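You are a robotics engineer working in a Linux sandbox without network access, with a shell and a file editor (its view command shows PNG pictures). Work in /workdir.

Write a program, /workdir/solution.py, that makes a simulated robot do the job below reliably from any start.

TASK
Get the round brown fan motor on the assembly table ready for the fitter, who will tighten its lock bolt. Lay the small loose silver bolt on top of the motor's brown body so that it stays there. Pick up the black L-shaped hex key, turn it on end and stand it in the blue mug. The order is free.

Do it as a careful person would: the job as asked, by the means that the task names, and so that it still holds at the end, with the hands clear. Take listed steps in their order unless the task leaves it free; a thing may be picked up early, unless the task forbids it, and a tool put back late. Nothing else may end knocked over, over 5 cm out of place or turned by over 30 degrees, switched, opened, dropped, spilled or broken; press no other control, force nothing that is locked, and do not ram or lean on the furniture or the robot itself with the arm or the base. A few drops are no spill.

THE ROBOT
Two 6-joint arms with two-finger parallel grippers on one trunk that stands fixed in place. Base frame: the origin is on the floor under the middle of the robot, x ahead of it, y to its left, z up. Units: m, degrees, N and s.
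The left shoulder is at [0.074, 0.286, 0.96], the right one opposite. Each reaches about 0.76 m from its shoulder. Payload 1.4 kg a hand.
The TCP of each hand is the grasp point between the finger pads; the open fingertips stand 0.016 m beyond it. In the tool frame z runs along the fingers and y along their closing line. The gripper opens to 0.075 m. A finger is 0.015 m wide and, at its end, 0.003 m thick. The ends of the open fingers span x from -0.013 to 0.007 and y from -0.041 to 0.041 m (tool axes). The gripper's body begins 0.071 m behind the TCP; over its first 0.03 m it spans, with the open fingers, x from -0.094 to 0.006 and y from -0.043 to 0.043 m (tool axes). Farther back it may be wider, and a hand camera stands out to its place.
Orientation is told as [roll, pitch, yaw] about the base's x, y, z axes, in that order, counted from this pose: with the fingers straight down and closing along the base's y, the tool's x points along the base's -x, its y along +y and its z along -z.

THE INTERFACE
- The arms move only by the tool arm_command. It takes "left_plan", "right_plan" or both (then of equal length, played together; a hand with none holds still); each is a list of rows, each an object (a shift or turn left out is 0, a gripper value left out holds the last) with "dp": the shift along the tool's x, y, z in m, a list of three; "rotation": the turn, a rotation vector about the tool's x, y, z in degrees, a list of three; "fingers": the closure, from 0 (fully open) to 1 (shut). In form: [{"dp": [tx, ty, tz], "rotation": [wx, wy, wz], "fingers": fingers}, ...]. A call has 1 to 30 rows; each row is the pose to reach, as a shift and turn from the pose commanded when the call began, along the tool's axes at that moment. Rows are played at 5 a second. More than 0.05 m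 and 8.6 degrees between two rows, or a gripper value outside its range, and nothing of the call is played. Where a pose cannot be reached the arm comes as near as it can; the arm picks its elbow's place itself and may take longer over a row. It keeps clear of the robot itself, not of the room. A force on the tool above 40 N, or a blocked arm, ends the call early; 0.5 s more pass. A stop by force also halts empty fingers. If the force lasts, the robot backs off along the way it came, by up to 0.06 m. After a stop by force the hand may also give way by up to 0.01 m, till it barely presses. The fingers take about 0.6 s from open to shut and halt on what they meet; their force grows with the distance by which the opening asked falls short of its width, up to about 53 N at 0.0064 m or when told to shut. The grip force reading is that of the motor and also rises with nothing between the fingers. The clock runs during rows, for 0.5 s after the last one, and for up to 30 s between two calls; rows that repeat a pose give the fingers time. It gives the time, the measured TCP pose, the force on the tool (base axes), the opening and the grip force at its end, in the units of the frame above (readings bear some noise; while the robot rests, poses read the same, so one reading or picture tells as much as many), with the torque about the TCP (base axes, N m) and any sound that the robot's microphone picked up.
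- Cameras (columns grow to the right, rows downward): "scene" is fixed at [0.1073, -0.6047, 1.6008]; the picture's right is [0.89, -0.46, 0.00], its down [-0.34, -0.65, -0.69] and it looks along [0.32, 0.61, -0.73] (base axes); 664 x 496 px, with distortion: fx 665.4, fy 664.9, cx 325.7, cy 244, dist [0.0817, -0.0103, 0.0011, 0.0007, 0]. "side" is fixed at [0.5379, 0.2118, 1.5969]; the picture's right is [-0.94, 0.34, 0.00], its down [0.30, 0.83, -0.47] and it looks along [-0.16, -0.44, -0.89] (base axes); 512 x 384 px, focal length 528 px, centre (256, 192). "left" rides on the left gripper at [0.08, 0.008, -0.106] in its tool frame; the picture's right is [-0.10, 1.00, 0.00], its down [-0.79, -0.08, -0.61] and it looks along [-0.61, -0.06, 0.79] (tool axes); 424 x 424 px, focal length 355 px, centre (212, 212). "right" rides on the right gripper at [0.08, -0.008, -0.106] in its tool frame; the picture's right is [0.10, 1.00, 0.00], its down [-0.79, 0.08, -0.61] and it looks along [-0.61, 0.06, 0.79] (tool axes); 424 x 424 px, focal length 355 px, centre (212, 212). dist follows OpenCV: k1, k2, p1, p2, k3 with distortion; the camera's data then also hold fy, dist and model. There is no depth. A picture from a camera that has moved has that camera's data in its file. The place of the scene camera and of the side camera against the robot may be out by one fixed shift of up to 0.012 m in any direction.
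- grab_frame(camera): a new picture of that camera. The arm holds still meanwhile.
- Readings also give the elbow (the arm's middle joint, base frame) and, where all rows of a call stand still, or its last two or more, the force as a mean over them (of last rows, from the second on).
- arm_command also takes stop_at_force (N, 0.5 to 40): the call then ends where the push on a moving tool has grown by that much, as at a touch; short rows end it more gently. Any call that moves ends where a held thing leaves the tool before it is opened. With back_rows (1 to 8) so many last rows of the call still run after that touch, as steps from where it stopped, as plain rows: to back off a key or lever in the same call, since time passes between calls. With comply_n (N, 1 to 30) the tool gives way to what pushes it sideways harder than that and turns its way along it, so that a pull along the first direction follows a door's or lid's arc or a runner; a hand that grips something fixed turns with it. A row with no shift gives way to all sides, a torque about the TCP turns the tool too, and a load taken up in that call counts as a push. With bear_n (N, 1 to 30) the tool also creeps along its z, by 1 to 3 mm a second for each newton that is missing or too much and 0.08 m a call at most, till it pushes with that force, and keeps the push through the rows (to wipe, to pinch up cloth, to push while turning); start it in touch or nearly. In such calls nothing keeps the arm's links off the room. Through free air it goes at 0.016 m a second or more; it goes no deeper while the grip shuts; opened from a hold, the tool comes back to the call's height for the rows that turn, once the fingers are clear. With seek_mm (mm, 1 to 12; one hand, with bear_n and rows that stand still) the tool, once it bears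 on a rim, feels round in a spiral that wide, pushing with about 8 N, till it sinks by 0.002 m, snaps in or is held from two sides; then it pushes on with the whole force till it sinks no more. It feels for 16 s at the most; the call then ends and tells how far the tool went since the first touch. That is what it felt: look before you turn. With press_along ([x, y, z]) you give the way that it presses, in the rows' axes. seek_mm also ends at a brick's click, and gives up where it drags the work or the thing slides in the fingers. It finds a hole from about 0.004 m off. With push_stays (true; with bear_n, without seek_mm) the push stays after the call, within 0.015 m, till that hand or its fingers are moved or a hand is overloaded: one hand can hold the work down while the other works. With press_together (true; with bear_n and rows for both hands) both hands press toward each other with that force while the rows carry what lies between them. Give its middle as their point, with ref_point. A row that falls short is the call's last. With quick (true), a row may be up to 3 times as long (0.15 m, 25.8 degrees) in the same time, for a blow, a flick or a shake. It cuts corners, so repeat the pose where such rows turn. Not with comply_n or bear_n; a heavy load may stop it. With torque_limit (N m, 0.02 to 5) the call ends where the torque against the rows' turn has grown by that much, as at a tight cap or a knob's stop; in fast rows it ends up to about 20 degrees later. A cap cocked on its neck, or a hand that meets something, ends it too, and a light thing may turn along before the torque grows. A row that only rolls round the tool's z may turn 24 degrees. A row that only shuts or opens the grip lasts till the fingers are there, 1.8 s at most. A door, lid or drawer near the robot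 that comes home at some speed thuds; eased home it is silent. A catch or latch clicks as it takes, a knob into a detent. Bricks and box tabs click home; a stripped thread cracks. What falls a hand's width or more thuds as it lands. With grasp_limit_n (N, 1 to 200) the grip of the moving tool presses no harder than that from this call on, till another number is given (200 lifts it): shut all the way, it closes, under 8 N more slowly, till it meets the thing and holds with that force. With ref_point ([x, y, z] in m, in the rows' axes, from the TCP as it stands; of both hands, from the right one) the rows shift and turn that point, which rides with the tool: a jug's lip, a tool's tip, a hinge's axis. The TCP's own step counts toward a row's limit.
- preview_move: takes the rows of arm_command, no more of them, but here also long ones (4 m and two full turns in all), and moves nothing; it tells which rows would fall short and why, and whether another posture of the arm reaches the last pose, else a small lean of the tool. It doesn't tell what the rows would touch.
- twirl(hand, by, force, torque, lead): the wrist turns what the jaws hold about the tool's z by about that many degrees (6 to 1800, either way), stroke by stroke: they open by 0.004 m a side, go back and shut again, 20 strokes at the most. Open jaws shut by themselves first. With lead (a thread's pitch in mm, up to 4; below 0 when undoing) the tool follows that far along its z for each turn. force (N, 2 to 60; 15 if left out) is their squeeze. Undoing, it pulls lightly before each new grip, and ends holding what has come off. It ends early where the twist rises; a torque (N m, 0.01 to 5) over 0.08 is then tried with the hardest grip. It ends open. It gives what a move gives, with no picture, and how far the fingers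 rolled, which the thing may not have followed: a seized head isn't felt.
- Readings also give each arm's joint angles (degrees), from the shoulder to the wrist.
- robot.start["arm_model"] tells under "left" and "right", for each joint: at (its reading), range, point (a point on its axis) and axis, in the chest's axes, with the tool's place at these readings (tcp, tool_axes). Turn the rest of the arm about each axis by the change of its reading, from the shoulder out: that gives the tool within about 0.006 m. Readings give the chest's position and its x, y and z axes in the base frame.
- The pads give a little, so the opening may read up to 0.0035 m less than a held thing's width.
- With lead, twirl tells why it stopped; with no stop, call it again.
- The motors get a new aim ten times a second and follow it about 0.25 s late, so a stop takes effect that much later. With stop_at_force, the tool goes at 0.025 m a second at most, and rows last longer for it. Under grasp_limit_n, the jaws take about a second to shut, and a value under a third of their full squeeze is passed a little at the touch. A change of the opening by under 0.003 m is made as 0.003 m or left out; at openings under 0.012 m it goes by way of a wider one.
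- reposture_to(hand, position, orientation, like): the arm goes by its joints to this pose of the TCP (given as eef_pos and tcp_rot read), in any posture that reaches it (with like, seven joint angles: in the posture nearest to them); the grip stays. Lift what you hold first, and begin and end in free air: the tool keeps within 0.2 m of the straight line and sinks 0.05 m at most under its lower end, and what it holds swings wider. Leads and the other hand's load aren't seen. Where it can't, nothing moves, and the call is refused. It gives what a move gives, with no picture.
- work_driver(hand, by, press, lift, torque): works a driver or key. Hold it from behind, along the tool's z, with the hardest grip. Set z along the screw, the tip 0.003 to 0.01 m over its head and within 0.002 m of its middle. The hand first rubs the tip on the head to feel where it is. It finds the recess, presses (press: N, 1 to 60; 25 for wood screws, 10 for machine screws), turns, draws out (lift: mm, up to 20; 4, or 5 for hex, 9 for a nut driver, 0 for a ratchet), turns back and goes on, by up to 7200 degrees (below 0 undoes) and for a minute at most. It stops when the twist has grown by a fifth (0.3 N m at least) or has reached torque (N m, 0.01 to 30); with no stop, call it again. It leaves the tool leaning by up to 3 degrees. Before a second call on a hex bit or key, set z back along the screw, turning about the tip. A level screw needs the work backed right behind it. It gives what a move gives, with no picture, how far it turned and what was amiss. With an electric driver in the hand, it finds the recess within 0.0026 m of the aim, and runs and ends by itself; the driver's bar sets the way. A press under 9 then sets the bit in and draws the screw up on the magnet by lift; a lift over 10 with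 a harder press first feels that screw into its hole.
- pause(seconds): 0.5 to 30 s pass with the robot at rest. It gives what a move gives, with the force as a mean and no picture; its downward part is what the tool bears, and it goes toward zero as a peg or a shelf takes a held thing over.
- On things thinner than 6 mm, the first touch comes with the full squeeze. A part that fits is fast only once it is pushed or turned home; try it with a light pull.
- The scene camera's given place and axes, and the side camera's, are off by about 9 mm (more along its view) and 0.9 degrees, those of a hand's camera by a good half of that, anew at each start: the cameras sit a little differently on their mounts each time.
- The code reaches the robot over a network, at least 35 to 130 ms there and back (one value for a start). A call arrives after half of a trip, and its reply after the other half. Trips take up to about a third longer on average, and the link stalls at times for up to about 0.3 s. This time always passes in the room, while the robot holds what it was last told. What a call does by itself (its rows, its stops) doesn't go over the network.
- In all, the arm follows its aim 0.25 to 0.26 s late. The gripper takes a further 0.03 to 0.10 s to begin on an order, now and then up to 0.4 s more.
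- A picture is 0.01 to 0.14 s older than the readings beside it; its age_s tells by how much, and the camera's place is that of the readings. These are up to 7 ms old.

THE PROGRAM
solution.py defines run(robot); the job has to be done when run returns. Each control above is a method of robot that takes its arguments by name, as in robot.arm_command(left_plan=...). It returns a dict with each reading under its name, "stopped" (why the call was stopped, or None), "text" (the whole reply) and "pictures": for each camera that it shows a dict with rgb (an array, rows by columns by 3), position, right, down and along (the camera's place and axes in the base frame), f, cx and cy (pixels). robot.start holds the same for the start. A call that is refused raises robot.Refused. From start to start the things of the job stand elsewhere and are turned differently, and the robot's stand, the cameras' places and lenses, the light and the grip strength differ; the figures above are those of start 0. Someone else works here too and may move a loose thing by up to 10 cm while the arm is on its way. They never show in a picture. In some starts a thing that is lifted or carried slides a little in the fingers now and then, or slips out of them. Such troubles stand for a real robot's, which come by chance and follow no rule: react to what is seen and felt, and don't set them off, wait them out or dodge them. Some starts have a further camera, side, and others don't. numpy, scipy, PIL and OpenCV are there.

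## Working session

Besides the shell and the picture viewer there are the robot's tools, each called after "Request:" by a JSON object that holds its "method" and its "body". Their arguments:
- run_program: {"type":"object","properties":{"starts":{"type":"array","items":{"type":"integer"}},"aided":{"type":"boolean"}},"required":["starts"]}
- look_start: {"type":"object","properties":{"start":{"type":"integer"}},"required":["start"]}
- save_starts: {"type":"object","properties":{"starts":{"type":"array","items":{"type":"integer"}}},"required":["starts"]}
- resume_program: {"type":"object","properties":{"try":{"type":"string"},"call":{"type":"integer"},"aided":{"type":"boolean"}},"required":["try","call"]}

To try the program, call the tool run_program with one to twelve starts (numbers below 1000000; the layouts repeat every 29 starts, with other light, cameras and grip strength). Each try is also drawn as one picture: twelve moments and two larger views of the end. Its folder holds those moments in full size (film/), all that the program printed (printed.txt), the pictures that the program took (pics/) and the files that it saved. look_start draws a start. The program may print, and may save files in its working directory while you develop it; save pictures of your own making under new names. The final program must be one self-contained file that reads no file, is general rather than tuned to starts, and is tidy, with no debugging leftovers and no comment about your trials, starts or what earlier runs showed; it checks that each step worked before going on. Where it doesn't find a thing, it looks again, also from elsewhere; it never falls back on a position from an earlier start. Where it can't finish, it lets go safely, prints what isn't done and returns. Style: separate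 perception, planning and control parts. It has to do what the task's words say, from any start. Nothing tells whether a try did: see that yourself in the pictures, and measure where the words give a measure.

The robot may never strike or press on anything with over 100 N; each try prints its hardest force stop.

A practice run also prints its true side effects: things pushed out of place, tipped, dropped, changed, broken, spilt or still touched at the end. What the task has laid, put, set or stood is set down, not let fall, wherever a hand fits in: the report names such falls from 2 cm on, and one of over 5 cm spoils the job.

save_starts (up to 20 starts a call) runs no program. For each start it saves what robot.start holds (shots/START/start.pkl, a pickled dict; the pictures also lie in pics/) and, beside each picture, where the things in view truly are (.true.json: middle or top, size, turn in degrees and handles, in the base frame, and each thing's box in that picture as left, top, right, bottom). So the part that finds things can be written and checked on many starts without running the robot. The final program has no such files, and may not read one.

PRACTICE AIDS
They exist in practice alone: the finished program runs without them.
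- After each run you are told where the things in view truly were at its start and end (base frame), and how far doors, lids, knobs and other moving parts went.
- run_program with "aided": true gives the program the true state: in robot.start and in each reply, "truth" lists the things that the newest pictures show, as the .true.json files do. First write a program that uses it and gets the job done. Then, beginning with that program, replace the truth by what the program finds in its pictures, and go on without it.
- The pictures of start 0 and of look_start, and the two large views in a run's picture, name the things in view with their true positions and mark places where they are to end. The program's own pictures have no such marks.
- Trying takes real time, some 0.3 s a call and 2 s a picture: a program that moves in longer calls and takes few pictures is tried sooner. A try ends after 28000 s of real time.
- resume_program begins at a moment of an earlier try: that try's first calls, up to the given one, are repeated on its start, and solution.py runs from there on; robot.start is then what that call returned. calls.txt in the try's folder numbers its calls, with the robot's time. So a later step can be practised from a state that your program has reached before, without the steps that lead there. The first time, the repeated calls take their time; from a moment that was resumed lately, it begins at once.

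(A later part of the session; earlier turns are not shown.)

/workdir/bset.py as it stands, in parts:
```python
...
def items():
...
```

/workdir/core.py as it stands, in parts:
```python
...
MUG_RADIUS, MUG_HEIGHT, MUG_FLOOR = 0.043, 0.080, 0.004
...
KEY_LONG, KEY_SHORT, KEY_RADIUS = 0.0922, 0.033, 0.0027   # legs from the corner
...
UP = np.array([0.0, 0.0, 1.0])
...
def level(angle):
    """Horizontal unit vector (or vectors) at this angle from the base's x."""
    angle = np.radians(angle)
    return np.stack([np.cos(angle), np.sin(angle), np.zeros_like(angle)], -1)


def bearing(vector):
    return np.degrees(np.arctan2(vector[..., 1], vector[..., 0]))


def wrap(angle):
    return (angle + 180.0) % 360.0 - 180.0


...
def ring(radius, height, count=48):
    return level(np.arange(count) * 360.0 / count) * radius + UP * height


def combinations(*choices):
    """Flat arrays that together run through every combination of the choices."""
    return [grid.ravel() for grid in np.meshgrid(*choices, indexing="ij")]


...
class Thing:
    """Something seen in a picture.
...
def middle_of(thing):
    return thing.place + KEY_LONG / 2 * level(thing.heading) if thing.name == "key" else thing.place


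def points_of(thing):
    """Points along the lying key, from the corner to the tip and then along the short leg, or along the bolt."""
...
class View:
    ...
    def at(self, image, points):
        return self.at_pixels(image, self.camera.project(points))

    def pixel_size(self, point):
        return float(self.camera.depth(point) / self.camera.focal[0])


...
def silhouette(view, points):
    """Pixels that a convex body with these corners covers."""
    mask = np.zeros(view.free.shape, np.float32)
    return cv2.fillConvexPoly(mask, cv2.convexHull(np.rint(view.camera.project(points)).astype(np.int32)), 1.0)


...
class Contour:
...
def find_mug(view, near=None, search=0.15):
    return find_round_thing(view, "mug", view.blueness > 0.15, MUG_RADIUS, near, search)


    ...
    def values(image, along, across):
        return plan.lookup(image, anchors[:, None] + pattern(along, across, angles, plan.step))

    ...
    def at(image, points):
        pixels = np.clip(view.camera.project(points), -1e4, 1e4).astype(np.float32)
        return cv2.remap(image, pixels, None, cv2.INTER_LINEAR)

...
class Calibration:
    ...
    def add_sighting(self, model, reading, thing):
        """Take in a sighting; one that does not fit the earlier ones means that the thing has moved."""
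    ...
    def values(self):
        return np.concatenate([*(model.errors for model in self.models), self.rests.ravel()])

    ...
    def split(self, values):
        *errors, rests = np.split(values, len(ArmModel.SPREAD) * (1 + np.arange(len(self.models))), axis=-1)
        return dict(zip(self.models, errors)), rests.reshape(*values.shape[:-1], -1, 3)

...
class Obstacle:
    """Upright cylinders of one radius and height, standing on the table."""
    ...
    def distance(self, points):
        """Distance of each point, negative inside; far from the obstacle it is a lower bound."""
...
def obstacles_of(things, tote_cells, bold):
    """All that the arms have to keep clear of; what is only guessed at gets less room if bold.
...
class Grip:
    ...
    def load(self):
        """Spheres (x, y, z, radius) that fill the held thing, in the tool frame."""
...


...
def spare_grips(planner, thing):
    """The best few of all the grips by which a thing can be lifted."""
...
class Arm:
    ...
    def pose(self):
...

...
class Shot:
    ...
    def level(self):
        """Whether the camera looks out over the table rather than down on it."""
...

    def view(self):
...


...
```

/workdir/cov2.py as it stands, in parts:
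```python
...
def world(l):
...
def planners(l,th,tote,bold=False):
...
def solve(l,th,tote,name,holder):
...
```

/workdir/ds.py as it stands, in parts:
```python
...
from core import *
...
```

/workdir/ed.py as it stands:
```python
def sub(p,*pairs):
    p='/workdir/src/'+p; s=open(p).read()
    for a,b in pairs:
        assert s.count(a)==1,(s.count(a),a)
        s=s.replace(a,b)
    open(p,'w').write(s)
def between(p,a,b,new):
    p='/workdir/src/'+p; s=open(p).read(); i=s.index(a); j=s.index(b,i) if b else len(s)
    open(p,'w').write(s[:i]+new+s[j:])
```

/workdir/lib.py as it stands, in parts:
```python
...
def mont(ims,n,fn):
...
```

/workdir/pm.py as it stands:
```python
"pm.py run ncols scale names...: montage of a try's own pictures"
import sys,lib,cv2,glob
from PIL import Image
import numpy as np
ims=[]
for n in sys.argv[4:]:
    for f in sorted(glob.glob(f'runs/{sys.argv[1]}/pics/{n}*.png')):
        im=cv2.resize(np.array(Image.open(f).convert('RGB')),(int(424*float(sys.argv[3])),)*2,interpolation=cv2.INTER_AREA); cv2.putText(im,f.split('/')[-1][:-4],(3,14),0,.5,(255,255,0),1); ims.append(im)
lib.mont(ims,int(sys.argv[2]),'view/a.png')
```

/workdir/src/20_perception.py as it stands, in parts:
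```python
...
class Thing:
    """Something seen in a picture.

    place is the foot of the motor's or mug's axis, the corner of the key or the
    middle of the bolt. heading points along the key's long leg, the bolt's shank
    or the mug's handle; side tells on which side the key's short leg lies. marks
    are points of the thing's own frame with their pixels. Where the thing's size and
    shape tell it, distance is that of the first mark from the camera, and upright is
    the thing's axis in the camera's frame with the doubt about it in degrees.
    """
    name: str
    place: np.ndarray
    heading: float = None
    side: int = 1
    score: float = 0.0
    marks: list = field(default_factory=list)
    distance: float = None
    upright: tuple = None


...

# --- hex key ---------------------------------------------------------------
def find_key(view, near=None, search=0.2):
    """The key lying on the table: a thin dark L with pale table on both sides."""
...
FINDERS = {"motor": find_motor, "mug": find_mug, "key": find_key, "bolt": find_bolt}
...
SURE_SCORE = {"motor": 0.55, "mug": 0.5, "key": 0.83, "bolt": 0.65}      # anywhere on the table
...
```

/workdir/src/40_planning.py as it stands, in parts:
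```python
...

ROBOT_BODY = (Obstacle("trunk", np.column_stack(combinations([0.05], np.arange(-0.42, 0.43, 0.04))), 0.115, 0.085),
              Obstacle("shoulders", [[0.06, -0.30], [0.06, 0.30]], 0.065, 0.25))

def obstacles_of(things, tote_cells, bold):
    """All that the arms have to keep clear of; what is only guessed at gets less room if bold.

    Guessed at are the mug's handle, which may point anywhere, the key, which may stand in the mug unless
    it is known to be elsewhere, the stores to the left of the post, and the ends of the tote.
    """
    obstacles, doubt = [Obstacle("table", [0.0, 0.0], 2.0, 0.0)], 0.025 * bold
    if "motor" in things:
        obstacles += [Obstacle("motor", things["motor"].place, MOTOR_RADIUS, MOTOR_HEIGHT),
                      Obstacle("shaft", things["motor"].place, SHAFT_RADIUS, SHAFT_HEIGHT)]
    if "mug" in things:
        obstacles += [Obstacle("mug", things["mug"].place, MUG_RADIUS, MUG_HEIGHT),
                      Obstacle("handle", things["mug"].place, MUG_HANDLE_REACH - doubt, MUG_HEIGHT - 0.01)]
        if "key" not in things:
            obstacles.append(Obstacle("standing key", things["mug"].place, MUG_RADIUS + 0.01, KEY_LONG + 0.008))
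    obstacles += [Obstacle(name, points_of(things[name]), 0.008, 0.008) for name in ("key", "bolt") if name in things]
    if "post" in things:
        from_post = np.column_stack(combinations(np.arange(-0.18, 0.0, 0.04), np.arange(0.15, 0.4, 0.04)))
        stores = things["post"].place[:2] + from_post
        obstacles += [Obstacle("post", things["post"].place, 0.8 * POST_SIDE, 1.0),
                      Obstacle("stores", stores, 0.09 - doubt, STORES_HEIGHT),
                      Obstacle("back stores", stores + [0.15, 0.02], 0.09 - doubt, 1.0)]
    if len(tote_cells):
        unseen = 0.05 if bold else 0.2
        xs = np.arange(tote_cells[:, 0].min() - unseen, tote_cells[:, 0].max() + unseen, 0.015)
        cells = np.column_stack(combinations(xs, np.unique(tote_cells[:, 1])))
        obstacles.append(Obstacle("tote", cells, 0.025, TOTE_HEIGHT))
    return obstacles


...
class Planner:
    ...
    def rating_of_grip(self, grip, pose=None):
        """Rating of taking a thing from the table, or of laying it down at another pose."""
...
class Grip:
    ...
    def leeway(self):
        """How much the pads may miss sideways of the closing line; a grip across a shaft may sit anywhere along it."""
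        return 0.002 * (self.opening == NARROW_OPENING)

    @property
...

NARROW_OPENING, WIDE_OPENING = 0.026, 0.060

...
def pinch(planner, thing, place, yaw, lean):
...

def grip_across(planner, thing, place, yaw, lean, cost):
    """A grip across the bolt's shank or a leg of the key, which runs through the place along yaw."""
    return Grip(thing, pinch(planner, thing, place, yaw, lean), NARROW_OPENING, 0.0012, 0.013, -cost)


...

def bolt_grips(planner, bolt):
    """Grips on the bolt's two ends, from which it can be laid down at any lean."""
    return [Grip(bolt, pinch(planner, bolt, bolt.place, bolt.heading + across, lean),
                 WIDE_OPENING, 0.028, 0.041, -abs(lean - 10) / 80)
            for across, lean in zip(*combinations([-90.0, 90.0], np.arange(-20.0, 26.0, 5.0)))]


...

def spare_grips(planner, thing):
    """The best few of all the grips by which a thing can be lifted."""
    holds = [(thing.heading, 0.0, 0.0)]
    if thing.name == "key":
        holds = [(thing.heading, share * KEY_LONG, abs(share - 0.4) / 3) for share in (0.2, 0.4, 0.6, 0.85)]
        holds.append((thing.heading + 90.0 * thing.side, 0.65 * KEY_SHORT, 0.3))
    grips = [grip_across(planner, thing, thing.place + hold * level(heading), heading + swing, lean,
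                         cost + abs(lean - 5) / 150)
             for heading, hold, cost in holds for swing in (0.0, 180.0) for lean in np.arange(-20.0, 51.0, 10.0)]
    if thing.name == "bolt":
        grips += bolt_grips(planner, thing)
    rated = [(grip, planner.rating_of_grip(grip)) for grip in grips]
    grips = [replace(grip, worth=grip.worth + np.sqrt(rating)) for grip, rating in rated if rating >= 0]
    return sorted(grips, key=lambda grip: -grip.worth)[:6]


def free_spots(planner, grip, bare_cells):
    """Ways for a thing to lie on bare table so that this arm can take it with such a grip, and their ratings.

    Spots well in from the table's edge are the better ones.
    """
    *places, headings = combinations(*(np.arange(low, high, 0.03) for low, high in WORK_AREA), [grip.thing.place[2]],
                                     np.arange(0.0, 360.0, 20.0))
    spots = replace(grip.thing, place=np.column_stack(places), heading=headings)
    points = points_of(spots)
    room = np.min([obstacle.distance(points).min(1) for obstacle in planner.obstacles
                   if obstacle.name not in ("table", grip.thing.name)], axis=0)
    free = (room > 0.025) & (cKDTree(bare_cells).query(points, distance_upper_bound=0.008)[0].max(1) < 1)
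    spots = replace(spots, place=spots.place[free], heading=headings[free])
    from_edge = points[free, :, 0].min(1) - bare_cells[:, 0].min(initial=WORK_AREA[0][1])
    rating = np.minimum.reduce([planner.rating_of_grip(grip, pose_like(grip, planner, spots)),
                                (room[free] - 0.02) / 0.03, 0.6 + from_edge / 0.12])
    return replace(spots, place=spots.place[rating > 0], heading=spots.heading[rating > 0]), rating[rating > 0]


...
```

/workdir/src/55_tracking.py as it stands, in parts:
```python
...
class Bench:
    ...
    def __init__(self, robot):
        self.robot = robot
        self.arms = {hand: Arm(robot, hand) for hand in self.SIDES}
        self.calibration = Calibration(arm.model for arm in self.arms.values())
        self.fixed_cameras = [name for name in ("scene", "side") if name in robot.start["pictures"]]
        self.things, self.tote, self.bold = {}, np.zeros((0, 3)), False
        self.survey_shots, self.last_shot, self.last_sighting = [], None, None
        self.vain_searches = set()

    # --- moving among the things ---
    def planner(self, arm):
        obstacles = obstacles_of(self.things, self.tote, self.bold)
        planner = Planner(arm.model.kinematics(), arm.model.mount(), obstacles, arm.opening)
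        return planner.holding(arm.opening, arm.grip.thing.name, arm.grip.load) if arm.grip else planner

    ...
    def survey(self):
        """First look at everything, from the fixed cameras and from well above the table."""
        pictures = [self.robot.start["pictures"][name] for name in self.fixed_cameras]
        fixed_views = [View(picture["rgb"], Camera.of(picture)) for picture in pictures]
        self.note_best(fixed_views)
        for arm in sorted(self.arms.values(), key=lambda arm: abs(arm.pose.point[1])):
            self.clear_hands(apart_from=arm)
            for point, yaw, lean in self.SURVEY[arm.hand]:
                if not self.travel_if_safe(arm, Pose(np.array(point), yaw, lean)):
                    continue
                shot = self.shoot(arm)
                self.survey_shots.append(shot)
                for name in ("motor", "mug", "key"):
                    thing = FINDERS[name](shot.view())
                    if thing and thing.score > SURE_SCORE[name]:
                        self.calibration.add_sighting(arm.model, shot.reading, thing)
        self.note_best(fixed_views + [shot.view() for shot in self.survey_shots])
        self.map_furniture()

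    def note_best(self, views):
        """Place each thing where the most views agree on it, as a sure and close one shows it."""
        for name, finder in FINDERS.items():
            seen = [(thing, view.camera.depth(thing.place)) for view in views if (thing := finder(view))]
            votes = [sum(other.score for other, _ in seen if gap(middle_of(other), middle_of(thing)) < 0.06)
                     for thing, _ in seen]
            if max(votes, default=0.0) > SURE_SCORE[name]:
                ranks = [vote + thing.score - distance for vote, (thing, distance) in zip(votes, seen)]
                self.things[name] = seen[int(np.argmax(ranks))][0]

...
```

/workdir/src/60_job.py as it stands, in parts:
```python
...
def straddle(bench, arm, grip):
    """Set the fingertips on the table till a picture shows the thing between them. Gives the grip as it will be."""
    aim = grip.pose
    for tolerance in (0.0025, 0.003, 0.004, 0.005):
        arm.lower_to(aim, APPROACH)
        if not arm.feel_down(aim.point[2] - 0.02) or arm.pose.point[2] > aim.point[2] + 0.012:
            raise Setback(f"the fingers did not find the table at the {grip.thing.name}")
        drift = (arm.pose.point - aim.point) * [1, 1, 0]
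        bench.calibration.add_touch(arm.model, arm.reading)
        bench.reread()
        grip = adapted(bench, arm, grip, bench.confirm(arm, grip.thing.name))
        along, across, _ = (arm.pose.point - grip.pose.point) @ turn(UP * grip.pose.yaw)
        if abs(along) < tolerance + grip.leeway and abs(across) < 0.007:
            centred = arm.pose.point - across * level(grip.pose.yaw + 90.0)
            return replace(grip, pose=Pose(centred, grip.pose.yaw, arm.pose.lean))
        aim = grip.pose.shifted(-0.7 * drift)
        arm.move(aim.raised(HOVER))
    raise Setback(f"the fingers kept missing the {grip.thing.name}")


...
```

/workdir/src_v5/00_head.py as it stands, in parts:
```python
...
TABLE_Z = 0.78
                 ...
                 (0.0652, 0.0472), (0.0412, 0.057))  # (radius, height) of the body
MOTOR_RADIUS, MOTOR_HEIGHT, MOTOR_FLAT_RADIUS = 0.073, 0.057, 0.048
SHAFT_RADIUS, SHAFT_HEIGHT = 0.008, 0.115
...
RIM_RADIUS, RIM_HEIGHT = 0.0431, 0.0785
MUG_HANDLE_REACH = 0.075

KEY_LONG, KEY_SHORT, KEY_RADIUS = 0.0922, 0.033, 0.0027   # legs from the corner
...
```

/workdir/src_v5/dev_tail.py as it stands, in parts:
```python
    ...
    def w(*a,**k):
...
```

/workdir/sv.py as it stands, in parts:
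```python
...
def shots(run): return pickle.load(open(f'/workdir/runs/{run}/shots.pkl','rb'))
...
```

View /workdir/view/a.png

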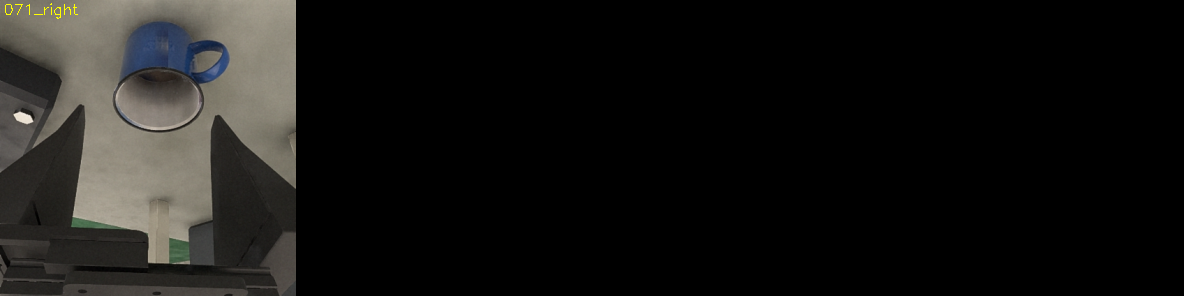

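Request:
{"method": "run_program", "body": {"starts": [1016,1034,1018], "aided": true}}

```text
start 1016: the program ran to its end; ended at 132 s after 102 calls; force stops 0; side effects: none; picture: runs/025_start1016/film.png
truly, at the start (base frame, m): mounting bolt middle [0.343, -0.21, 0.784], turned -118.0 degrees; fan motor middle [0.515, -0.2, 0.837], turned 46.0 degrees; hex key middle [0.379, 0.044, 0.782], turned -85.0 degrees; mug top [0.568, -0.011, 0.784], turned 159.0 degrees; enamel mug middle [0.554, -0.006, 0.82], turned 159.0 degrees
truly, at the end (base frame, m): fan motor middle [0.515, -0.2, 0.837], turned 46.0 degrees; hex key middle [0.598, -0.019, 0.82], turned -10.0 degrees; bale of parts middle [0.466, 0.567, 0.871], turned -93.0 degrees; parts tote middle [0.437, -0.82, 0.85], turned -91.0 degrees

start 1034: the program ran to its end; ended at 166 s after 118 calls; force stops 0; side effects: none; picture: runs/025_start1034/film.png
truly, at the start (base frame, m): mounting bolt middle [0.378, -0.245, 0.784], turned 18.0 degrees; fan motor middle [0.641, -0.006, 0.837], turned -109.0 degrees; hex key middle [0.457, 0.15, 0.782], turned 91.0 degrees; enamel mug middle [0.573, 0.2, 0.82], turned -102.0 degrees
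truly, at the end (base frame, m): mounting bolt middle [0.62, -0.017, 0.839], turned 111.0 degrees; fan motor middle [0.641, -0.006, 0.837], turned -109.0 degrees; hex key middle [0.591, 0.226, 0.831], turned -85.0 degrees; bale of parts middle [0.566, 0.517, 0.871], turned -93.0 degrees; parts tote middle [0.537, -0.704, 0.85], turned -91.0 degrees
Setback: the key is no longer where it was

start 1018: the program ran to its end; ended at 173 s after 136 calls; force stops 0; side effects: none; picture: runs/025_start1018/film.png
truly, at the start (base frame, m): mounting bolt middle [0.415, -0.302, 0.784], turned 48.0 degrees; fan motor middle [0.431, -0.167, 0.837], turned -170.0 degrees; hex key middle [0.391, 0.188, 0.782], turned 8.0 degrees; mug top [0.472, 0.061, 0.784], turned -25.0 degrees; enamel mug middle [0.486, 0.055, 0.82], turned -25.0 degrees; parts tote middle [0.532, -0.75, 0.85], turned -91.0 degrees
truly, at the end (base frame, m): mounting bolt middle [0.41, -0.173, 0.839], turned 111.0 degrees; fan motor middle [0.431, -0.167, 0.837], turned -169.0 degrees; hex key middle [0.496, 0.049, 0.831], turned 177.0 degrees; mug top [0.472, 0.061, 0.784], turned -25.0 degrees; bale of parts middle [0.516, 0.517, 0.871], turned -93.0 degrees; parts tote middle [0.532, -0.75, 0.85], turned -91.0 degrees
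```

```bash
cd /workdir; grep bolt_on runs/025_start1016/trace.txt; python3 pm.py 024_start1016 4 0.7 058 074 076 079 085 088 090 092
```

```text
101 bolt_on_motor 1.0 [[0.49, -0.207, 0.839], -76.0, 5, [0.832, 0.846]]
```

View /workdir/view/a.png

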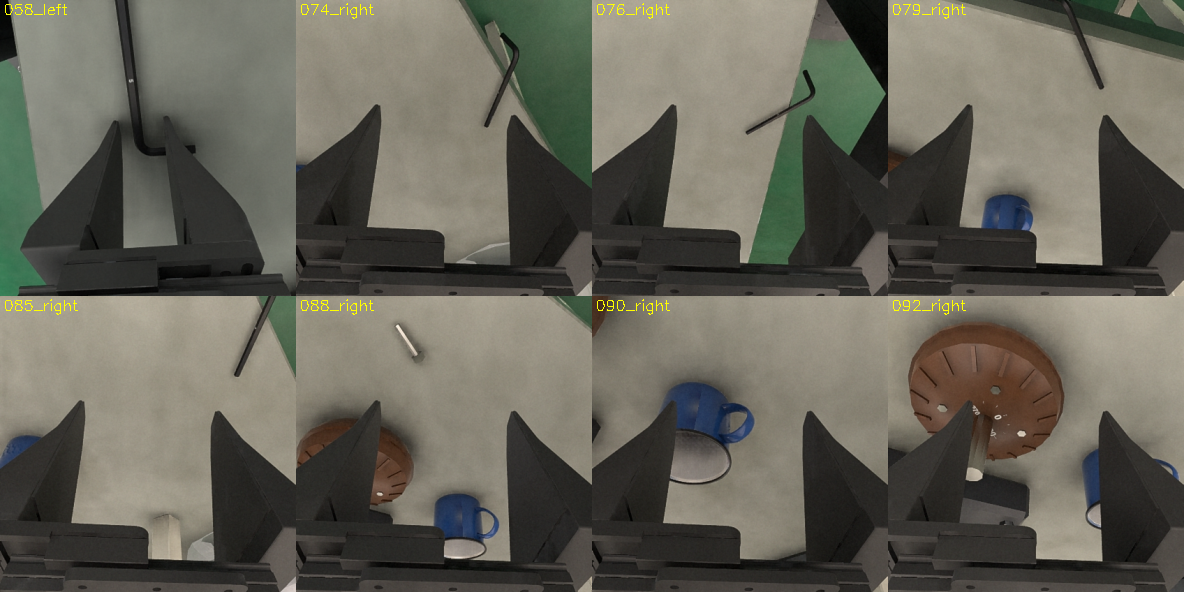

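```bash
cd /workdir && cat cov2.py cov3.py; cat > mv.py <<'EOF'
"mover statistics from the truth in logs"
import pickle,glob,numpy as np
from multiprocessing import Pool
def one(d):
    try: log=pickle.load(open(d+'/log.pkl','rb'))
    except Exception: return []
    last={}; out=[]; closed=False
    for i,(n,k,o) in enumerate(log):
        if any((k.get(h+'_plan') or [{}])[0].get('fingers')==1.0 for h in('left','right')): closed=True
        for t in o.get('truth') or []:
            if 'centre' not in t: continue
            c=np.array(t['centre']); p=last.get(t['name']); last[t['name']]=c
            if p is not None and np.linalg.norm(c-p)>.025 and not(closed and t['name'] in('hex key','mounting bolt')): out.append((t['name'][-5:],d[5:],i,((c-p)[:2]*1e3).round().tolist()))
    return out
if __name__=='__main__':
    with Pool(2) as p: R=sum(p.map(one,sorted(glob.glob('runs/01[5-9]*')+glob.glob('runs/02*'))),[])
    for n in set(r[0] for r in R): print(n,[tuple(map(int,r[3])) for r in R if r[0]==n])
EOF
python3 mv.py
```

```text
from ds import *
import time,sys,os
from tp import nominal
PT=pickle.load(open('post.pkl','rb'))
def world(l):
    th=true(l); p,t=PT[l]; p=p.copy(); p[0]=max(p[0],.553); th['post']=Thing('post',p); return th,t
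def planners(l,th,tote,bold=False):
    st=lib.load(l); ob=obstacles_of(th,tote,bold)
    return {h:Planner(Kinematics(st,h),nominal(st,h),ob,.075) for h in('left','right')}
def bare(th):
    return np.column_stack(combinations(np.arange(max(th['post'].place[0]-.265,.32),.7,.005),np.arange(-.5,.35,.005),[.78]))
def solve(l,th,tote,name,holder):
    for bold in(False,True):
        PP=planners(l,th,tote,bold); G={h:plan_grip(P,th[name],th[holder]) for h,P in PP.items()}
        h=max(G,key=lambda h:G[h].worth if G[h] else -9); g=G[h]; s='B'*bold
        if g: s+=f'{h[0]} {g.worth:5.2f} {g.pose.lean:3.0f}>{SEATS[name](PP[h],th[holder],g)[0].lean:2.0f}'
        if g and g.worth>.2: return s
        W=[plan_grip(P,th[name],th[holder],True) for P in PP.values()]; ideal=max([w.worth for w in W if w],default=-9)
        if g and g.worth>ideal-.7: return s+f' ideal {ideal:.2f}'
        sh=plan_shift(PP,th[name],th[holder],bare(th))
        if sh:
            t2=dict(th); t2[name]=sh[3]; w=max((x.worth for P in planners(l,t2,tote,bold).values() if (x:=plan_grip(P,sh[3],th[holder]))),default=-9)
            return s+f' SHIFT {sh[0][0]} w{sh[1].worth:.2f} l{sh[1].pose.lean:.0f} d{gap(sh[2].point,sh[1].pose.point):.2f} t{sh[2].yaw-sh[1].pose.yaw:.0f} then {w:.2f}'
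        if g: return s+' noshift'
    return f'NONE ideal {ideal:.2f}'
if __name__=='__main__':
  for l in map(int,sys.argv[1:] or range(29)):
    th,tote=world(l); t0=time.time(); k=solve(l,th,tote,'key','mug'); th.pop('key')
    print(f'{l:2d} bolt',solve(l,th,tote,'bolt','motor'),'| key',k,f'({time.time()-t0:.0f}s)')
from cov2 import *
from multiprocessing import Pool
from collections import Counter
def scene(seed):
    rng=np.random.default_rng(seed); l=seed%29; th,tote=world(l); edge=th['post'].place[0]-.29
    for _ in range(200):
        t={n:replace(x) for n,x in th.items()}; who=rng.choice(['key','bolt','motor','mug'])
        for n in('key','bolt'):
            m=middle_of(t[n]); h=rng.uniform(-180,180); t[n]=replace(t[n],heading=h,place=m-(n=='key')*KEY_LONG/2*level(h))
        t[who].place=t[who].place+rng.uniform(.05,.1)*level(rng.uniform(0,360))
        O=[o for o in obstacles_of(t,tote,True) if o.name not in('table','handle','shaft')]; ok=True
        for n in('key','bolt','motor','mug'):
            P=points_of(t[n]) if n in('key','bolt') else t[n].place+ring(.073 if n=='motor' else .043,.003,16)
            ok&=P[:,0].min()>edge+.02 and min(o.distance(P).min() for o in O if o.name!=n)>(.015 if n in('key','bolt') else .0)
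        if ok: return l,t,tote,who
    return l,th,tote,'-'
def go(seed):
    l,t,tote,who=scene(seed); k=solve(l,t,tote,'key','mug'); t2=dict(t); t2.pop('key'); b=solve(l,t2,tote,'bolt','motor')
    for n,r in(('key',k),('bolt',b)):
        if 'NONE' in r or 'then -9' in r: print(seed,l,who,n,r,{n:(middle_of(x)[:2].round(2).tolist(),round(x.heading or 0)) for n,x in t.items()},flush=True)
    return [n+' '+('NONE' if 'NONE' in r else 'B'*r.startswith('B')+('shift' if 'SHIFT' in r else 'direct')) for n,r in(('key',k),('bolt',b))]
if __name__=='__main__':
    with Pool(2) as p: R=p.map(go,range(int(sys.argv[1]),int(sys.argv[2])),4)
    print(sorted(Counter(sum(R,[])).items()))
l mug [(-54, -33)]
motor [(-23, -67), (48, 34), (17, -90), (-14, -52), (35, 49), (80, 41), (49, 34), (-8, -59)]
x key [(13, 49), (8, 28), (16, -49), (39, -46), (25, -29), (-54, 7), (-37, 5), (-40, 5), (10, -58), (8, -37), (25, 54), (-2, 52), (-44, -28), (-24, -15), (-17, -56), (-10, -29), (37, -51), (-13, -64), (-44, -38), (-50, 3), (-12, -83), (17, -58), (26, -56), (-19, -55), (-42, 34)]
```

```bash
cd /workdir && cat > cov4.py <<'EOF'
"coverage with mover-like shifts down to zero clearance; usage: a b"
from cov2 import *
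from multiprocessing import Pool
from collections import Counter
def solid(t,tote):
    O=[o for o in obstacles_of({n:x for n,x in t.items() if n in('post','key','bolt')},tote,True) if o.name!='table']
    return O+[Obstacle('motor',t['motor'].place,.072,.057),Obstacle('mug',t['mug'].place,.043,.08),Obstacle('mug',[t['mug'].place+r*level(t['mug'].heading) for r in(.05,.06,.068)],.007,.07)]
def scene(seed):
    rng=np.random.default_rng(seed); l=seed%29; th,tote=world(l); edge=th['post'].place[0]-.29
    for _ in range(200):
        t={n:replace(x) for n,x in th.items()}; who=rng.choice(['key','key','key','keyslip','boltslip','motor']); n=who.replace('slip','')
        if 'slip' in who:
            m=middle_of(t[n])+rng.uniform(0,.7)*(t['mug' if n=='key' else 'motor'].place-middle_of(t[n]))*[1,1,0]; h=rng.uniform(-180,180); t[n]=replace(t[n],heading=h,place=m-(n=='key')*KEY_LONG/2*level(h))
        t[n].place=t[n].place+rng.uniform(.03,.1)*level(rng.uniform(0,360))
        O=solid(t,tote); ok=True
        for n in('key','bolt','motor'):
            P=points_of(t[n]) if n in('key','bolt') else t[n].place+ring(.073,.003,16)
            ok&=P[:,0].min()>edge+.003 and min(o.distance(P).min() for o in O if o.name!=n)>.004
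        if ok: return l,t,tote,who
    return l,th,tote,'-'
def go(seed):
    l,t,tote,who=scene(seed); out=[]
    for n,h in(('key','mug'),('bolt','motor')):
        if who!='motor' and n not in who: continue
        t2=dict(t)
        if n=='bolt': t2.pop('key')
        r=solve(l,t2,tote,n,h); bad='NONE' in r or 'then -9' in r
        near=min((o.distance(points_of(t[n])).min(),o.name) for o in solid(t2,tote) if o.name!=n)
        out.append((who+' '+n+' '+('NONE' if bad else 'B'*r.startswith('B')+'ok'),bad and f'{seed}:{l}:{near[1][:3]}{near[0]*1e3:.0f}'+' noideal'*('ideal -9' in r)))
    return out
if __name__=='__main__':
    with Pool(2) as p: R=sum(p.map(go,range(int(sys.argv[1]),int(sys.argv[2])),4),[])
    print(sorted(Counter(r[0] for r in R).items())); print(*[r[1] for r in R if r[1]])
EOF
cat > c1022.py <<'EOF'
from cov2 import *
th,tote=world(7); th['key']=replace(th['key'],place=np.array([.4837,-.0636,.7827]),heading=86.)
print(solve(7,th,tote,'key','mug'))
for h,P in planners(7,th,tote,True).items(): print(h,[(round(g.worth,2),round(g.pose.yaw),g.pose.lean,g.opening) for g in spare_grips(P,th['key'])])
EOF
python3 c1022.py; time OMP_NUM_THREADS=1 python3 cov4.py 0 290
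```

```text
NONE ideal 1.00
left []
right []
[('boltslip bolt NONE', 3), ('boltslip bolt ok', 49), ('key key Bok', 3), ('key key NONE', 1), ('key key ok', 119), ('keyslip key Bok', 4), ('keyslip key NONE', 3), ('keyslip key ok', 46), ('motor bolt NONE', 3), ('motor bolt ok', 59), ('motor key ok', 62)]
71:13:mot16 75:17:mot27 91:4:mot19 100:13:mot23 104:17:mot25 108:21:sto9 119:3:mot14 206:3:mug5 238:6:mug7 253:21:mug7
real	2m2.704s
user	3m54.999s
sys	0m1.746s
```

```bash
cd /workdir && cat > hd.py <<'EOF'
"handle detection on logged shots"
import glob,os,sv,lib,pickle
from core import *
from multiprocessing import Pool
LOOP=np.array([(.056,.066),(.064,.064),(.070,.057),(.072,.048),(.070,.039),(.065,.031),(.057,.024)])
def score(view,place,grow=.003):
    angles=np.arange(0.,360.,10.)
    pts=place+LOOP[:,:1]*level(angles)[:,None]+LOOP[:,1:]*UP
    body=silhouette(view,place+np.r_[ring(MUG_RADIUS+.003,-.002),ring(MUG_RADIUS+.004,MUG_HEIGHT+.002)])
    blue=cv2.dilate(((view.blueness>.12)*(1-body)).astype(np.float32),np.ones((2*int(grow/view.pixel_size(place))+1,)*2))
    shown=view.at(view.free*(1-body),pts); b=view.at(blue,pts)
    return angles,(shown*(2*b-1)).sum(1)/len(LOOP)
def one(r):
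    out=[]
    for d in sv.shots(r[5:]):
        if 'mug' not in d['truth']: continue
        v=sv.view(d)
        if d['name']=='survey': t=find_mug(v); t=t if t and t.score>.5 else None
        elif d['name'] in('mug','key_in_mug') and d['found'] and not d.get('confirm'): t=Thing('mug',d['found'][0])
        else: continue
        if t is None: continue
        a,s=score(v,t.place); w=(s>=s.max()-.1); h=bearing((level(a[w])).sum(0))
        out.append((r.split('start')[1],d['name'][:3],d['i'],round(float(s.max()),2),round(float(wrap(h-d['truth']['mug'][1]))),int(w.sum())))
    return out
if __name__=='__main__':
    with Pool(2) as p: R=p.map(one,[r for r in sorted(glob.glob('runs/02[0-3]*')) if os.path.exists(r+'/shots.pkl')])
    A=sum(R,[])
    for lo,hi in((-1,.3),(.3,.5),(.5,.7),(.7,1.1)):
        e=[abs(a[4]) for a in A if lo<=a[3]<hi]; print(lo,len(e),np.percentile(e,[50,90,97,100]))
    print('runs with none before pick',[r[0][0] for r in R if r and max(a[3] for a in r if a[1]=='sur' or a[2]<25)<.5],len(R))
    print([a for a in A if a[3]>=.5 and abs(a[4])>15][:14])
EOF
OMP_NUM_THREADS=1 python3 hd.py
```

```text
-1 196 [ 39.5 167.  178.  178. ]
0.3 14 [ 5.5  8.8 10.  10. ]
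0.5 18 [2.   5.   6.96 9.  ]
0.7 128 [ 5.    7.    9.38 15.  ]
runs with none before pick ['184', '195', '235', '262', '271', '274', '282', '293', '297', '299', '303', '310', '315', '316', '317'] 44
[]
```

```bash
cd /workdir && python3 - <<'EOF'
s=open('hd.py').read()
a=s.index("        a,s=score"); 
s=s[:a]+'''        a,s=score(v,t.place); tot=tot+s
        poss=tot>(.5*tot.max() if tot.max()>.3 else -.3); off=np.abs(wrap(a[poss]-d['truth']['mug'][1])).min() if poss.any() else 999
        out.append((r.split('start')[1],d['name'][:3],d['i'],int(off),int(poss.sum())))
    return out
if __name__=='__main__':
    with Pool(2) as p: R=p.map(one,[r for r in sorted(glob.glob('runs/01[5-9]*')+glob.glob('runs/02*')) if os.path.exists(r+'/shots.pkl')])
    A=sum(R,[]); print(len(A),'wrong',[a for a in A if a[3]>12][:12])
    print('possible before pick',sorted([a for a in r if a[1]=='sur' or a[2]<25][-1][4] for r in R if r))
'''
s=s.replace("    out=[]\n","    out=[]; tot=0\n")
open('hd.py','w').write(s)
EOF
OMP_NUM_THREADS=1 python3 hd.py
```

```text
690 wrong []
possible before pick [1, 1, 1, 1, 1, 1, 1, 1, 1, 1, 1, 1, 1, 1, 1, 1, 1, 1, 1, 1, 1, 1, 2, 2, 2, 2, 2, 2, 2, 2, 2, 2, 2, 2, 2, 2, 2, 2, 2, 2, 2, 2, 2, 2, 2, 2, 2, 2, 2, 3, 4, 4, 4, 4, 4, 5, 5, 5, 5, 5, 5, 5, 5, 5, 5, 6, 6, 6, 7, 7, 7, 7, 7, 7, 7, 8, 8, 8, 9, 9, 9, 9, 11, 11, 11]
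```

```bash
cd /workdir && cat > e.py <<'EOF'
from ed import *
sub('00_head.py',("MUG_HANDLE_REACH = 0.075\n","""HANDLE_LOOP = np.array([(0.056, 0.066), (0.064, 0.064), (0.070, 0.057), (0.072, 0.048),
                        (0.070, 0.039), (0.065, 0.031), (0.057, 0.024)])      # (radius, height)
HANDLE_REACH, HANDLE_HEIGHT = 0.075, 0.07
"""))
sub('20_perception.py',('''    middle of the bolt. heading points along the key's long leg, the bolt's shank
    or the mug's handle; side tells on which side the key's short leg lies. marks
''','''    middle of the bolt. heading points along the key's long leg or the bolt's
    shank; side tells on which side the key's short leg lies. marks
'''),
('''# --- hex key ---------------------------------------------------------------
''','''HANDLE_BEARINGS = np.arange(0.0, 360.0, 10.0)


def handle_signs(view, mug):
    """For each bearing: 1 if the mug's handle is seen there, -1 if it is seen not to be, 0 if that is hidden."""
    loops = mug.place + HANDLE_LOOP[:, :1] * level(HANDLE_BEARINGS)[:, None] + HANDLE_LOOP[:, 1:] * UP
    body = np.r_[ring(MUG_RADIUS + 0.003, -0.002), ring(MUG_RADIUS + 0.004, MUG_HEIGHT + 0.002)]
    beside = 1 - silhouette(view, mug.place + body)
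    play = 2 * int(0.003 / view.pixel_size(mug.place)) + 1
    blue = cv2.dilate((view.blueness > 0.12) * beside, np.ones((play, play)))
    return (view.at(view.free * beside, loops) * (2 * view.at(blue, loops) - 1)).mean(1)


def handle_bearings(signs):
    """The bearings in which the handle may point, after these signs of all views together."""
    return HANDLE_BEARINGS[signs >= (signs.max() / 2 if signs.max() > 0.3 else min(signs.max(), 0.0) - 0.3)]


# --- hex key ---------------------------------------------------------------
'''))
sub('40_planning.py',('''ROBOT_BODY = (''','''class RoundObstacle:
    """A convex body that stands on the table, with a profile of (radius, height) from its foot up."""

    def __init__(self, name, place, profile):
        self.name, self.place = name, place
        corners = np.array([*profile, (0.0, profile[-1][1])])
        sides = np.diff(corners, axis=0)
        self.normals = sides[:, ::-1] * [1, -1] / np.linalg.norm(sides, axis=1, keepdims=True)
        self.offsets = (self.normals * corners[1:]).sum(1)

    def distance(self, points):
        """Distance of each point, negative inside; off a corner it is a lower bound."""
        section = np.stack([np.linalg.norm(points[..., :2] - self.place[:2], axis=-1), points[..., 2] - TABLE_Z], -1)
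        return (section @ self.normals.T - self.offsets).max(-1)


ROBOT_BODY = ('''),
('def obstacles_of(things, tote_cells, bold):','def obstacles_of(things, handle_sides, tote_cells, bold):'),
('''    Guessed at are the mug's handle, which may point anywhere, the key, which may stand in the mug unless
    it is known to be elsewhere, the stores to the left of the post, and the ends of the tote.
''','''    Guessed at are the exact bearing of the mug's handle, the key, which may stand in the mug unless
    it is known to be elsewhere, the stores to the left of the post, and the ends of the tote.
'''),
('''[Obstacle("motor", things["motor"].place, MOTOR_RADIUS, MOTOR_HEIGHT),''','''[RoundObstacle("motor", things["motor"].place, MOTOR_HULL),'''),
('''        obstacles += [Obstacle("mug", things["mug"].place, MUG_RADIUS, MUG_HEIGHT),
                      Obstacle("handle", things["mug"].place, MUG_HANDLE_REACH - doubt, MUG_HEIGHT - 0.01)]
''','''        sides = np.add.outer(handle_sides, [0.0] if bold else [-10.0, 0.0, 10.0]).ravel()
        handles = things["mug"].place + (HANDLE_REACH - 0.014) * level(sides)
        obstacles += [Obstacle("mug", things["mug"].place, MUG_RADIUS, MUG_HEIGHT),
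                      Obstacle("handle", handles, 0.014, HANDLE_HEIGHT)]
'''),
('''        return 0.002 * (self.opening == NARROW_OPENING)
''','''        return 0.002 * (self.opening < WIDE_OPENING)
'''),
('NARROW_OPENING, WIDE_OPENING = 0.026, 0.060','TIGHT_OPENING, NARROW_OPENING, WIDE_OPENING = 0.016, 0.026, 0.060'),
('''def grip_across(planner, thing, place, yaw, lean, cost):''','''def grip_across(planner, thing, place, yaw, lean, cost, opening=NARROW_OPENING):'''),
('''pinch(planner, thing, place, yaw, lean), NARROW_OPENING, 0.0012''','''pinch(planner, thing, place, yaw, lean), opening, 0.0012'''))
between('40_planning.py','def spare_grips(','def free_spots(','''def spare_grips(planner, thing):
    """The best few of all the grips by which a thing can be lifted, be it from close beside another."""
    holds = [(thing.heading, 0.0, 0.0), (thing.heading, 0.009, 0.15)]
    if thing.name == "key":
        holds = [(thing.heading, share * KEY_LONG, abs(share - 0.4) / 3) for share in (0.16, 0.3, 0.45, 0.6, 0.75, 0.9)]
        holds += [(thing.heading + 90.0 * thing.side, share * KEY_SHORT, 0.3) for share in (0.5, 0.75)]
    rated = [(grip, planner.rating_of_grip(grip)) for grip in bolt_grips(planner, thing) if thing.name == "bolt"]
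    for opening, risk in ((NARROW_OPENING, 0.0), (TIGHT_OPENING, 0.35)):
        grips = [grip_across(planner, thing, thing.place + hold * level(heading), heading + swing, lean,
                             risk + cost + abs(lean - 5) / 150, opening)
                 for heading, hold, cost in holds for swing in (0.0, 180.0) for lean in np.arange(-30.0, 61.0, 10.0)]
        rated += [(grip, planner.rating_of_grip(grip)) for grip in grips]
    grips = [replace(grip, worth=grip.worth + np.sqrt(rating)) for grip, rating in rated if rating >= 0]
    return sorted(grips, key=lambda grip: -grip.worth)[:6]


''')
sub('00_head.py',("MOTOR_RADIUS, MOTOR_HEIGHT,","MOTOR_HULL = ((0.064, 0.0), (0.073, 0.021), (0.073, 0.034), (0.067, 0.047), (0.050, 0.057))\nMOTOR_RADIUS, MOTOR_HEIGHT,"))
sub('55_tracking.py',("obstacles_of(self.things, self.tote, self.bold)","obstacles_of(self.things, handle_bearings(self.handle_signs), self.tote, self.bold)"),
("        self.vain_searches = set()\n","        self.handle_signs, self.vain_searches = np.zeros(len(HANDLE_BEARINGS)), set()\n"),
('''                for name in ("motor", "mug", "key"):
                    thing = FINDERS[name](shot.view())
                    if thing and thing.score > SURE_SCORE[name]:
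                        self.calibration.add_sighting(arm.model, shot.reading, thing)
''','''                for name in ("motor", "mug", "key"):
                    view = shot.view()
                    thing = FINDERS[name](view)
                    if thing and thing.score > SURE_SCORE[name]:
                        self.learn_from(shot, view, thing)
'''),
('''    def note_best(self, views):''','''    def learn_from(self, shot, view, thing):
        self.calibration.add_sighting(shot.arm.model, shot.reading, thing)
        if thing.name == "mug":
            self.handle_signs += handle_signs(view, thing)

    def note_best(self, views):'''),
('''        self.calibration.add_sighting(arm.model, shot.reading, thing)
        self.things = ''','''        self.learn_from(shot, view, thing)
        self.things = '''))
sub('60_job.py',("abs(across) < 0.007:","abs(across) < min(0.007, grip.opening / 2 - 0.003):"))
EOF
python3 e.py && python3 build.py dev && grep -n "def between" -A8 ed.py | head -12; python3 - <<'EOF'
s=open('/workdir/cov2.py').read()
s=s.replace("ob=obstacles_of(th,tote,bold)","ob=obstacles_of(th,sides(th),tote,bold)").replace("def planners(","def sides(th):\n    h=th['mug'].heading; return h+np.array([-5.,5.]) if abs(wrap(h-10))>40 else np.array([-20.,-10,0,10,20,30,40,170,180,190,200])\ndef planners(")
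open('/workdir/cov2.py','w').write(s)
s=open('/workdir/cov4.py').read()
s=s.replace("in('post','key','bolt')},tote,True)","in('post','key','bolt')},[],tote,True)")
open('/workdir/cov4.py','w').write(s)
EOF
python3 c1022.py; time OMP_NUM_THREADS=1 python3 cov4.py 0 290
```

```text
7:def between(p,a,b,new):
8-    p='/workdir/src/'+p; s=open(p).read(); i=s.index(a); j=s.index(b,i) if b else len(s)
9-    open(p,'w').write(s[:i]+new+s[j:])
 SHIFT r w-0.20 l-30 d0.11 t14 then 1.00
left [(np.float64(-0.56), 86, np.float64(-10.0), 0.016)]
right [(np.float64(-0.2), -94, np.float64(-30.0), 0.026), (np.float64(-0.55), -94, np.float64(-30.0), 0.016)]
[('boltslip bolt NONE', 1), ('boltslip bolt ok', 51), ('key key NONE', 1), ('key key ok', 122), ('keyslip key Bok', 1), ('keyslip key NONE', 3), ('keyslip key ok', 49), ('motor bolt NONE', 1), ('motor bolt ok', 61), ('motor key ok', 62)]
71:13:mot16 91:4:mot19 108:21:sto9 206:3:mug5 238:6:mug7 253:21:mug7
real	2m33.874s
user	4m56.686s
sys	0m1.717s
```

```bash
cd /workdir && cat > pl4.py <<'EOF'
from cov4 import *
ims=[]
for seed in map(int,sys.argv[1:]):
    l,t,tote,who=scene(seed); im=np.full((300,300,3),255,np.uint8); n='bolt' if 'bolt' in who or who=='motor' else 'key'; c=middle_of(t[n])
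    U=lambda p:tuple(np.rint(150-(np.asarray(p)[:2]-c[:2])[::-1]*700).astype(int))
    for o in obstacles_of(t,sides(t),tote,True):
        if o.name=='table' or o.name==n: continue
        if o.name=='motor': cv2.circle(im,U(o.place),51,(150,60,0),1); continue
        for p in o.places.data: cv2.circle(im,U(p),int(o.radius*700),(0,0,255) if o.name in('mug','handle') else (150,150,150),1)
    P=points_of(t[n])
    for p in P: cv2.circle(im,U(p),3,(0,0,0),-1)
    e=t['post'].place[0]-.29; cv2.line(im,U([e,-1]),U([e,1]),(0,160,0),1)
    sp={h:len(spare_grips(Pl,t[n])) for h,Pl in planners(l,t,tote,True).items()}
    cv2.putText(im,f'{seed} {c[:2].round(2)} {list(sp.values())}',(2,14),0,.45,(255,0,0),1); ims.append(im)
lib.mont(ims,6,'view/a.png')
EOF
python3 pl4.py 71 91 108 206 238 253
```

```text
(no output)
```

View /workdir/view/a.png

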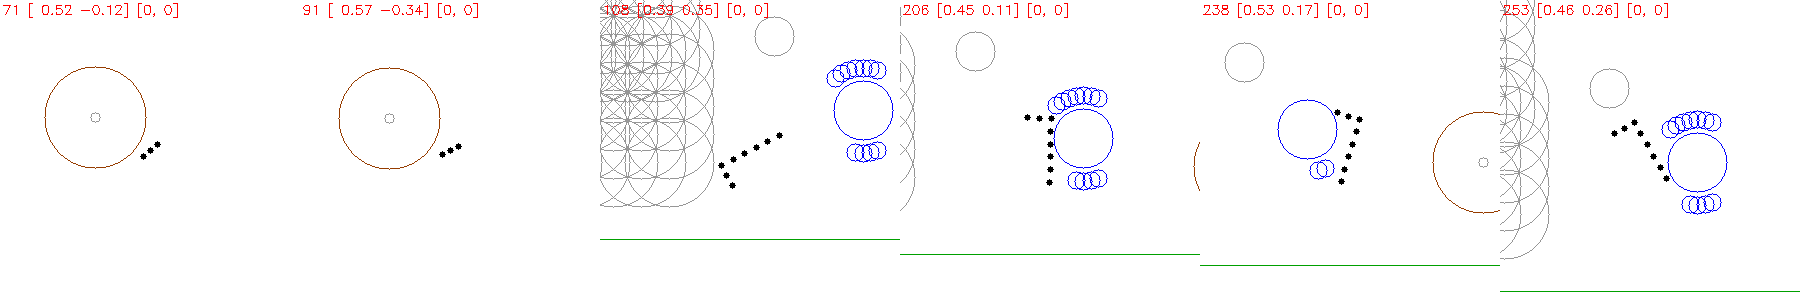

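```bash
cd /workdir && cat > e.py <<'EOF'
from ed import *
between('40_planning.py','def spare_grips(','def free_spots(','''def spare_grips(planner, thing):
    """The best few of all the grips by which a thing can be lifted.

    Where it lies close beside another, the fingers open less, or come down askew and square it up as they close.
    """
    holds = [(thing.heading, 0.0, 0.0), (thing.heading, 0.009, 0.15)]
    if thing.name == "key":
        holds = [(thing.heading, share * KEY_LONG, abs(share - 0.4) / 3) for share in (0.16, 0.3, 0.45, 0.6, 0.75, 0.9)]
        holds += [(thing.heading + 90.0 * thing.side, share * KEY_SHORT, 0.3) for share in (0.5, 0.75)]
    grips, leans = [], np.arange(-30.0, 61.0, 10.0)
    for opening, skews, risk in ((NARROW_OPENING, [0.0], 0.0), (TIGHT_OPENING, [0.0], 0.35),
                                 (NARROW_OPENING, [-30.0, 30.0], 0.7)):
        choices = [grip_across(planner, thing, thing.place + hold * level(heading), heading + swing + skew, lean,
                               risk + cost + abs(lean - 5) / 150, opening)
                   for heading, hold, cost in holds for swing, skew, lean in zip(*combinations([0.0, 180.0], skews, leans))]
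        if thing.name == "bolt" and not risk:
            choices += bolt_grips(planner, thing, leans)
        rated = [(grip, planner.rating_of_grip(grip)) for grip in choices]
        grips += [replace(grip, worth=grip.worth + np.sqrt(rating)) for grip, rating in rated if rating >= 0]
        if sum(grip.worth > 0.5 for grip in grips) >= 6:
            break
    return sorted(grips, key=lambda grip: -grip.worth)[:6]


''')
sub('40_planning.py',('''def bolt_grips(planner, bolt):''','''def bolt_grips(planner, bolt, leans=range(-20, 26, 5)):'''),
("combinations([-90.0, 90.0], np.arange(-20.0, 26.0, 5.0))","combinations([-90.0, 90.0], np.array(leans, float))"))
EOF
python3 e.py && python3 build.py dev && python3 c1022.py; time OMP_NUM_THREADS=1 python3 cov4.py 0 580
```

```text
 SHIFT r w-0.20 l-30 d0.11 t14 then 1.00
left [(np.float64(-0.56), 86, np.float64(-10.0), 0.016)]
right [(np.float64(-0.2), -94, np.float64(-30.0), 0.026), (np.float64(-0.55), -94, np.float64(-30.0), 0.016), (np.float64(-0.99), 26, np.float64(40.0), 0.026)]
[('boltslip bolt NONE', 1), ('boltslip bolt ok', 98), ('key key Bok', 2), ('key key ok', 268), ('keyslip key Bok', 2), ('keyslip key NONE', 2), ('keyslip key ok', 92), ('motor bolt ok', 115), ('motor key ok', 115)]
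238:6:mug7 253:21:mug7 419:13:mot11
real	5m12.232s
user	10m12.925s
sys	0m2.876s
```

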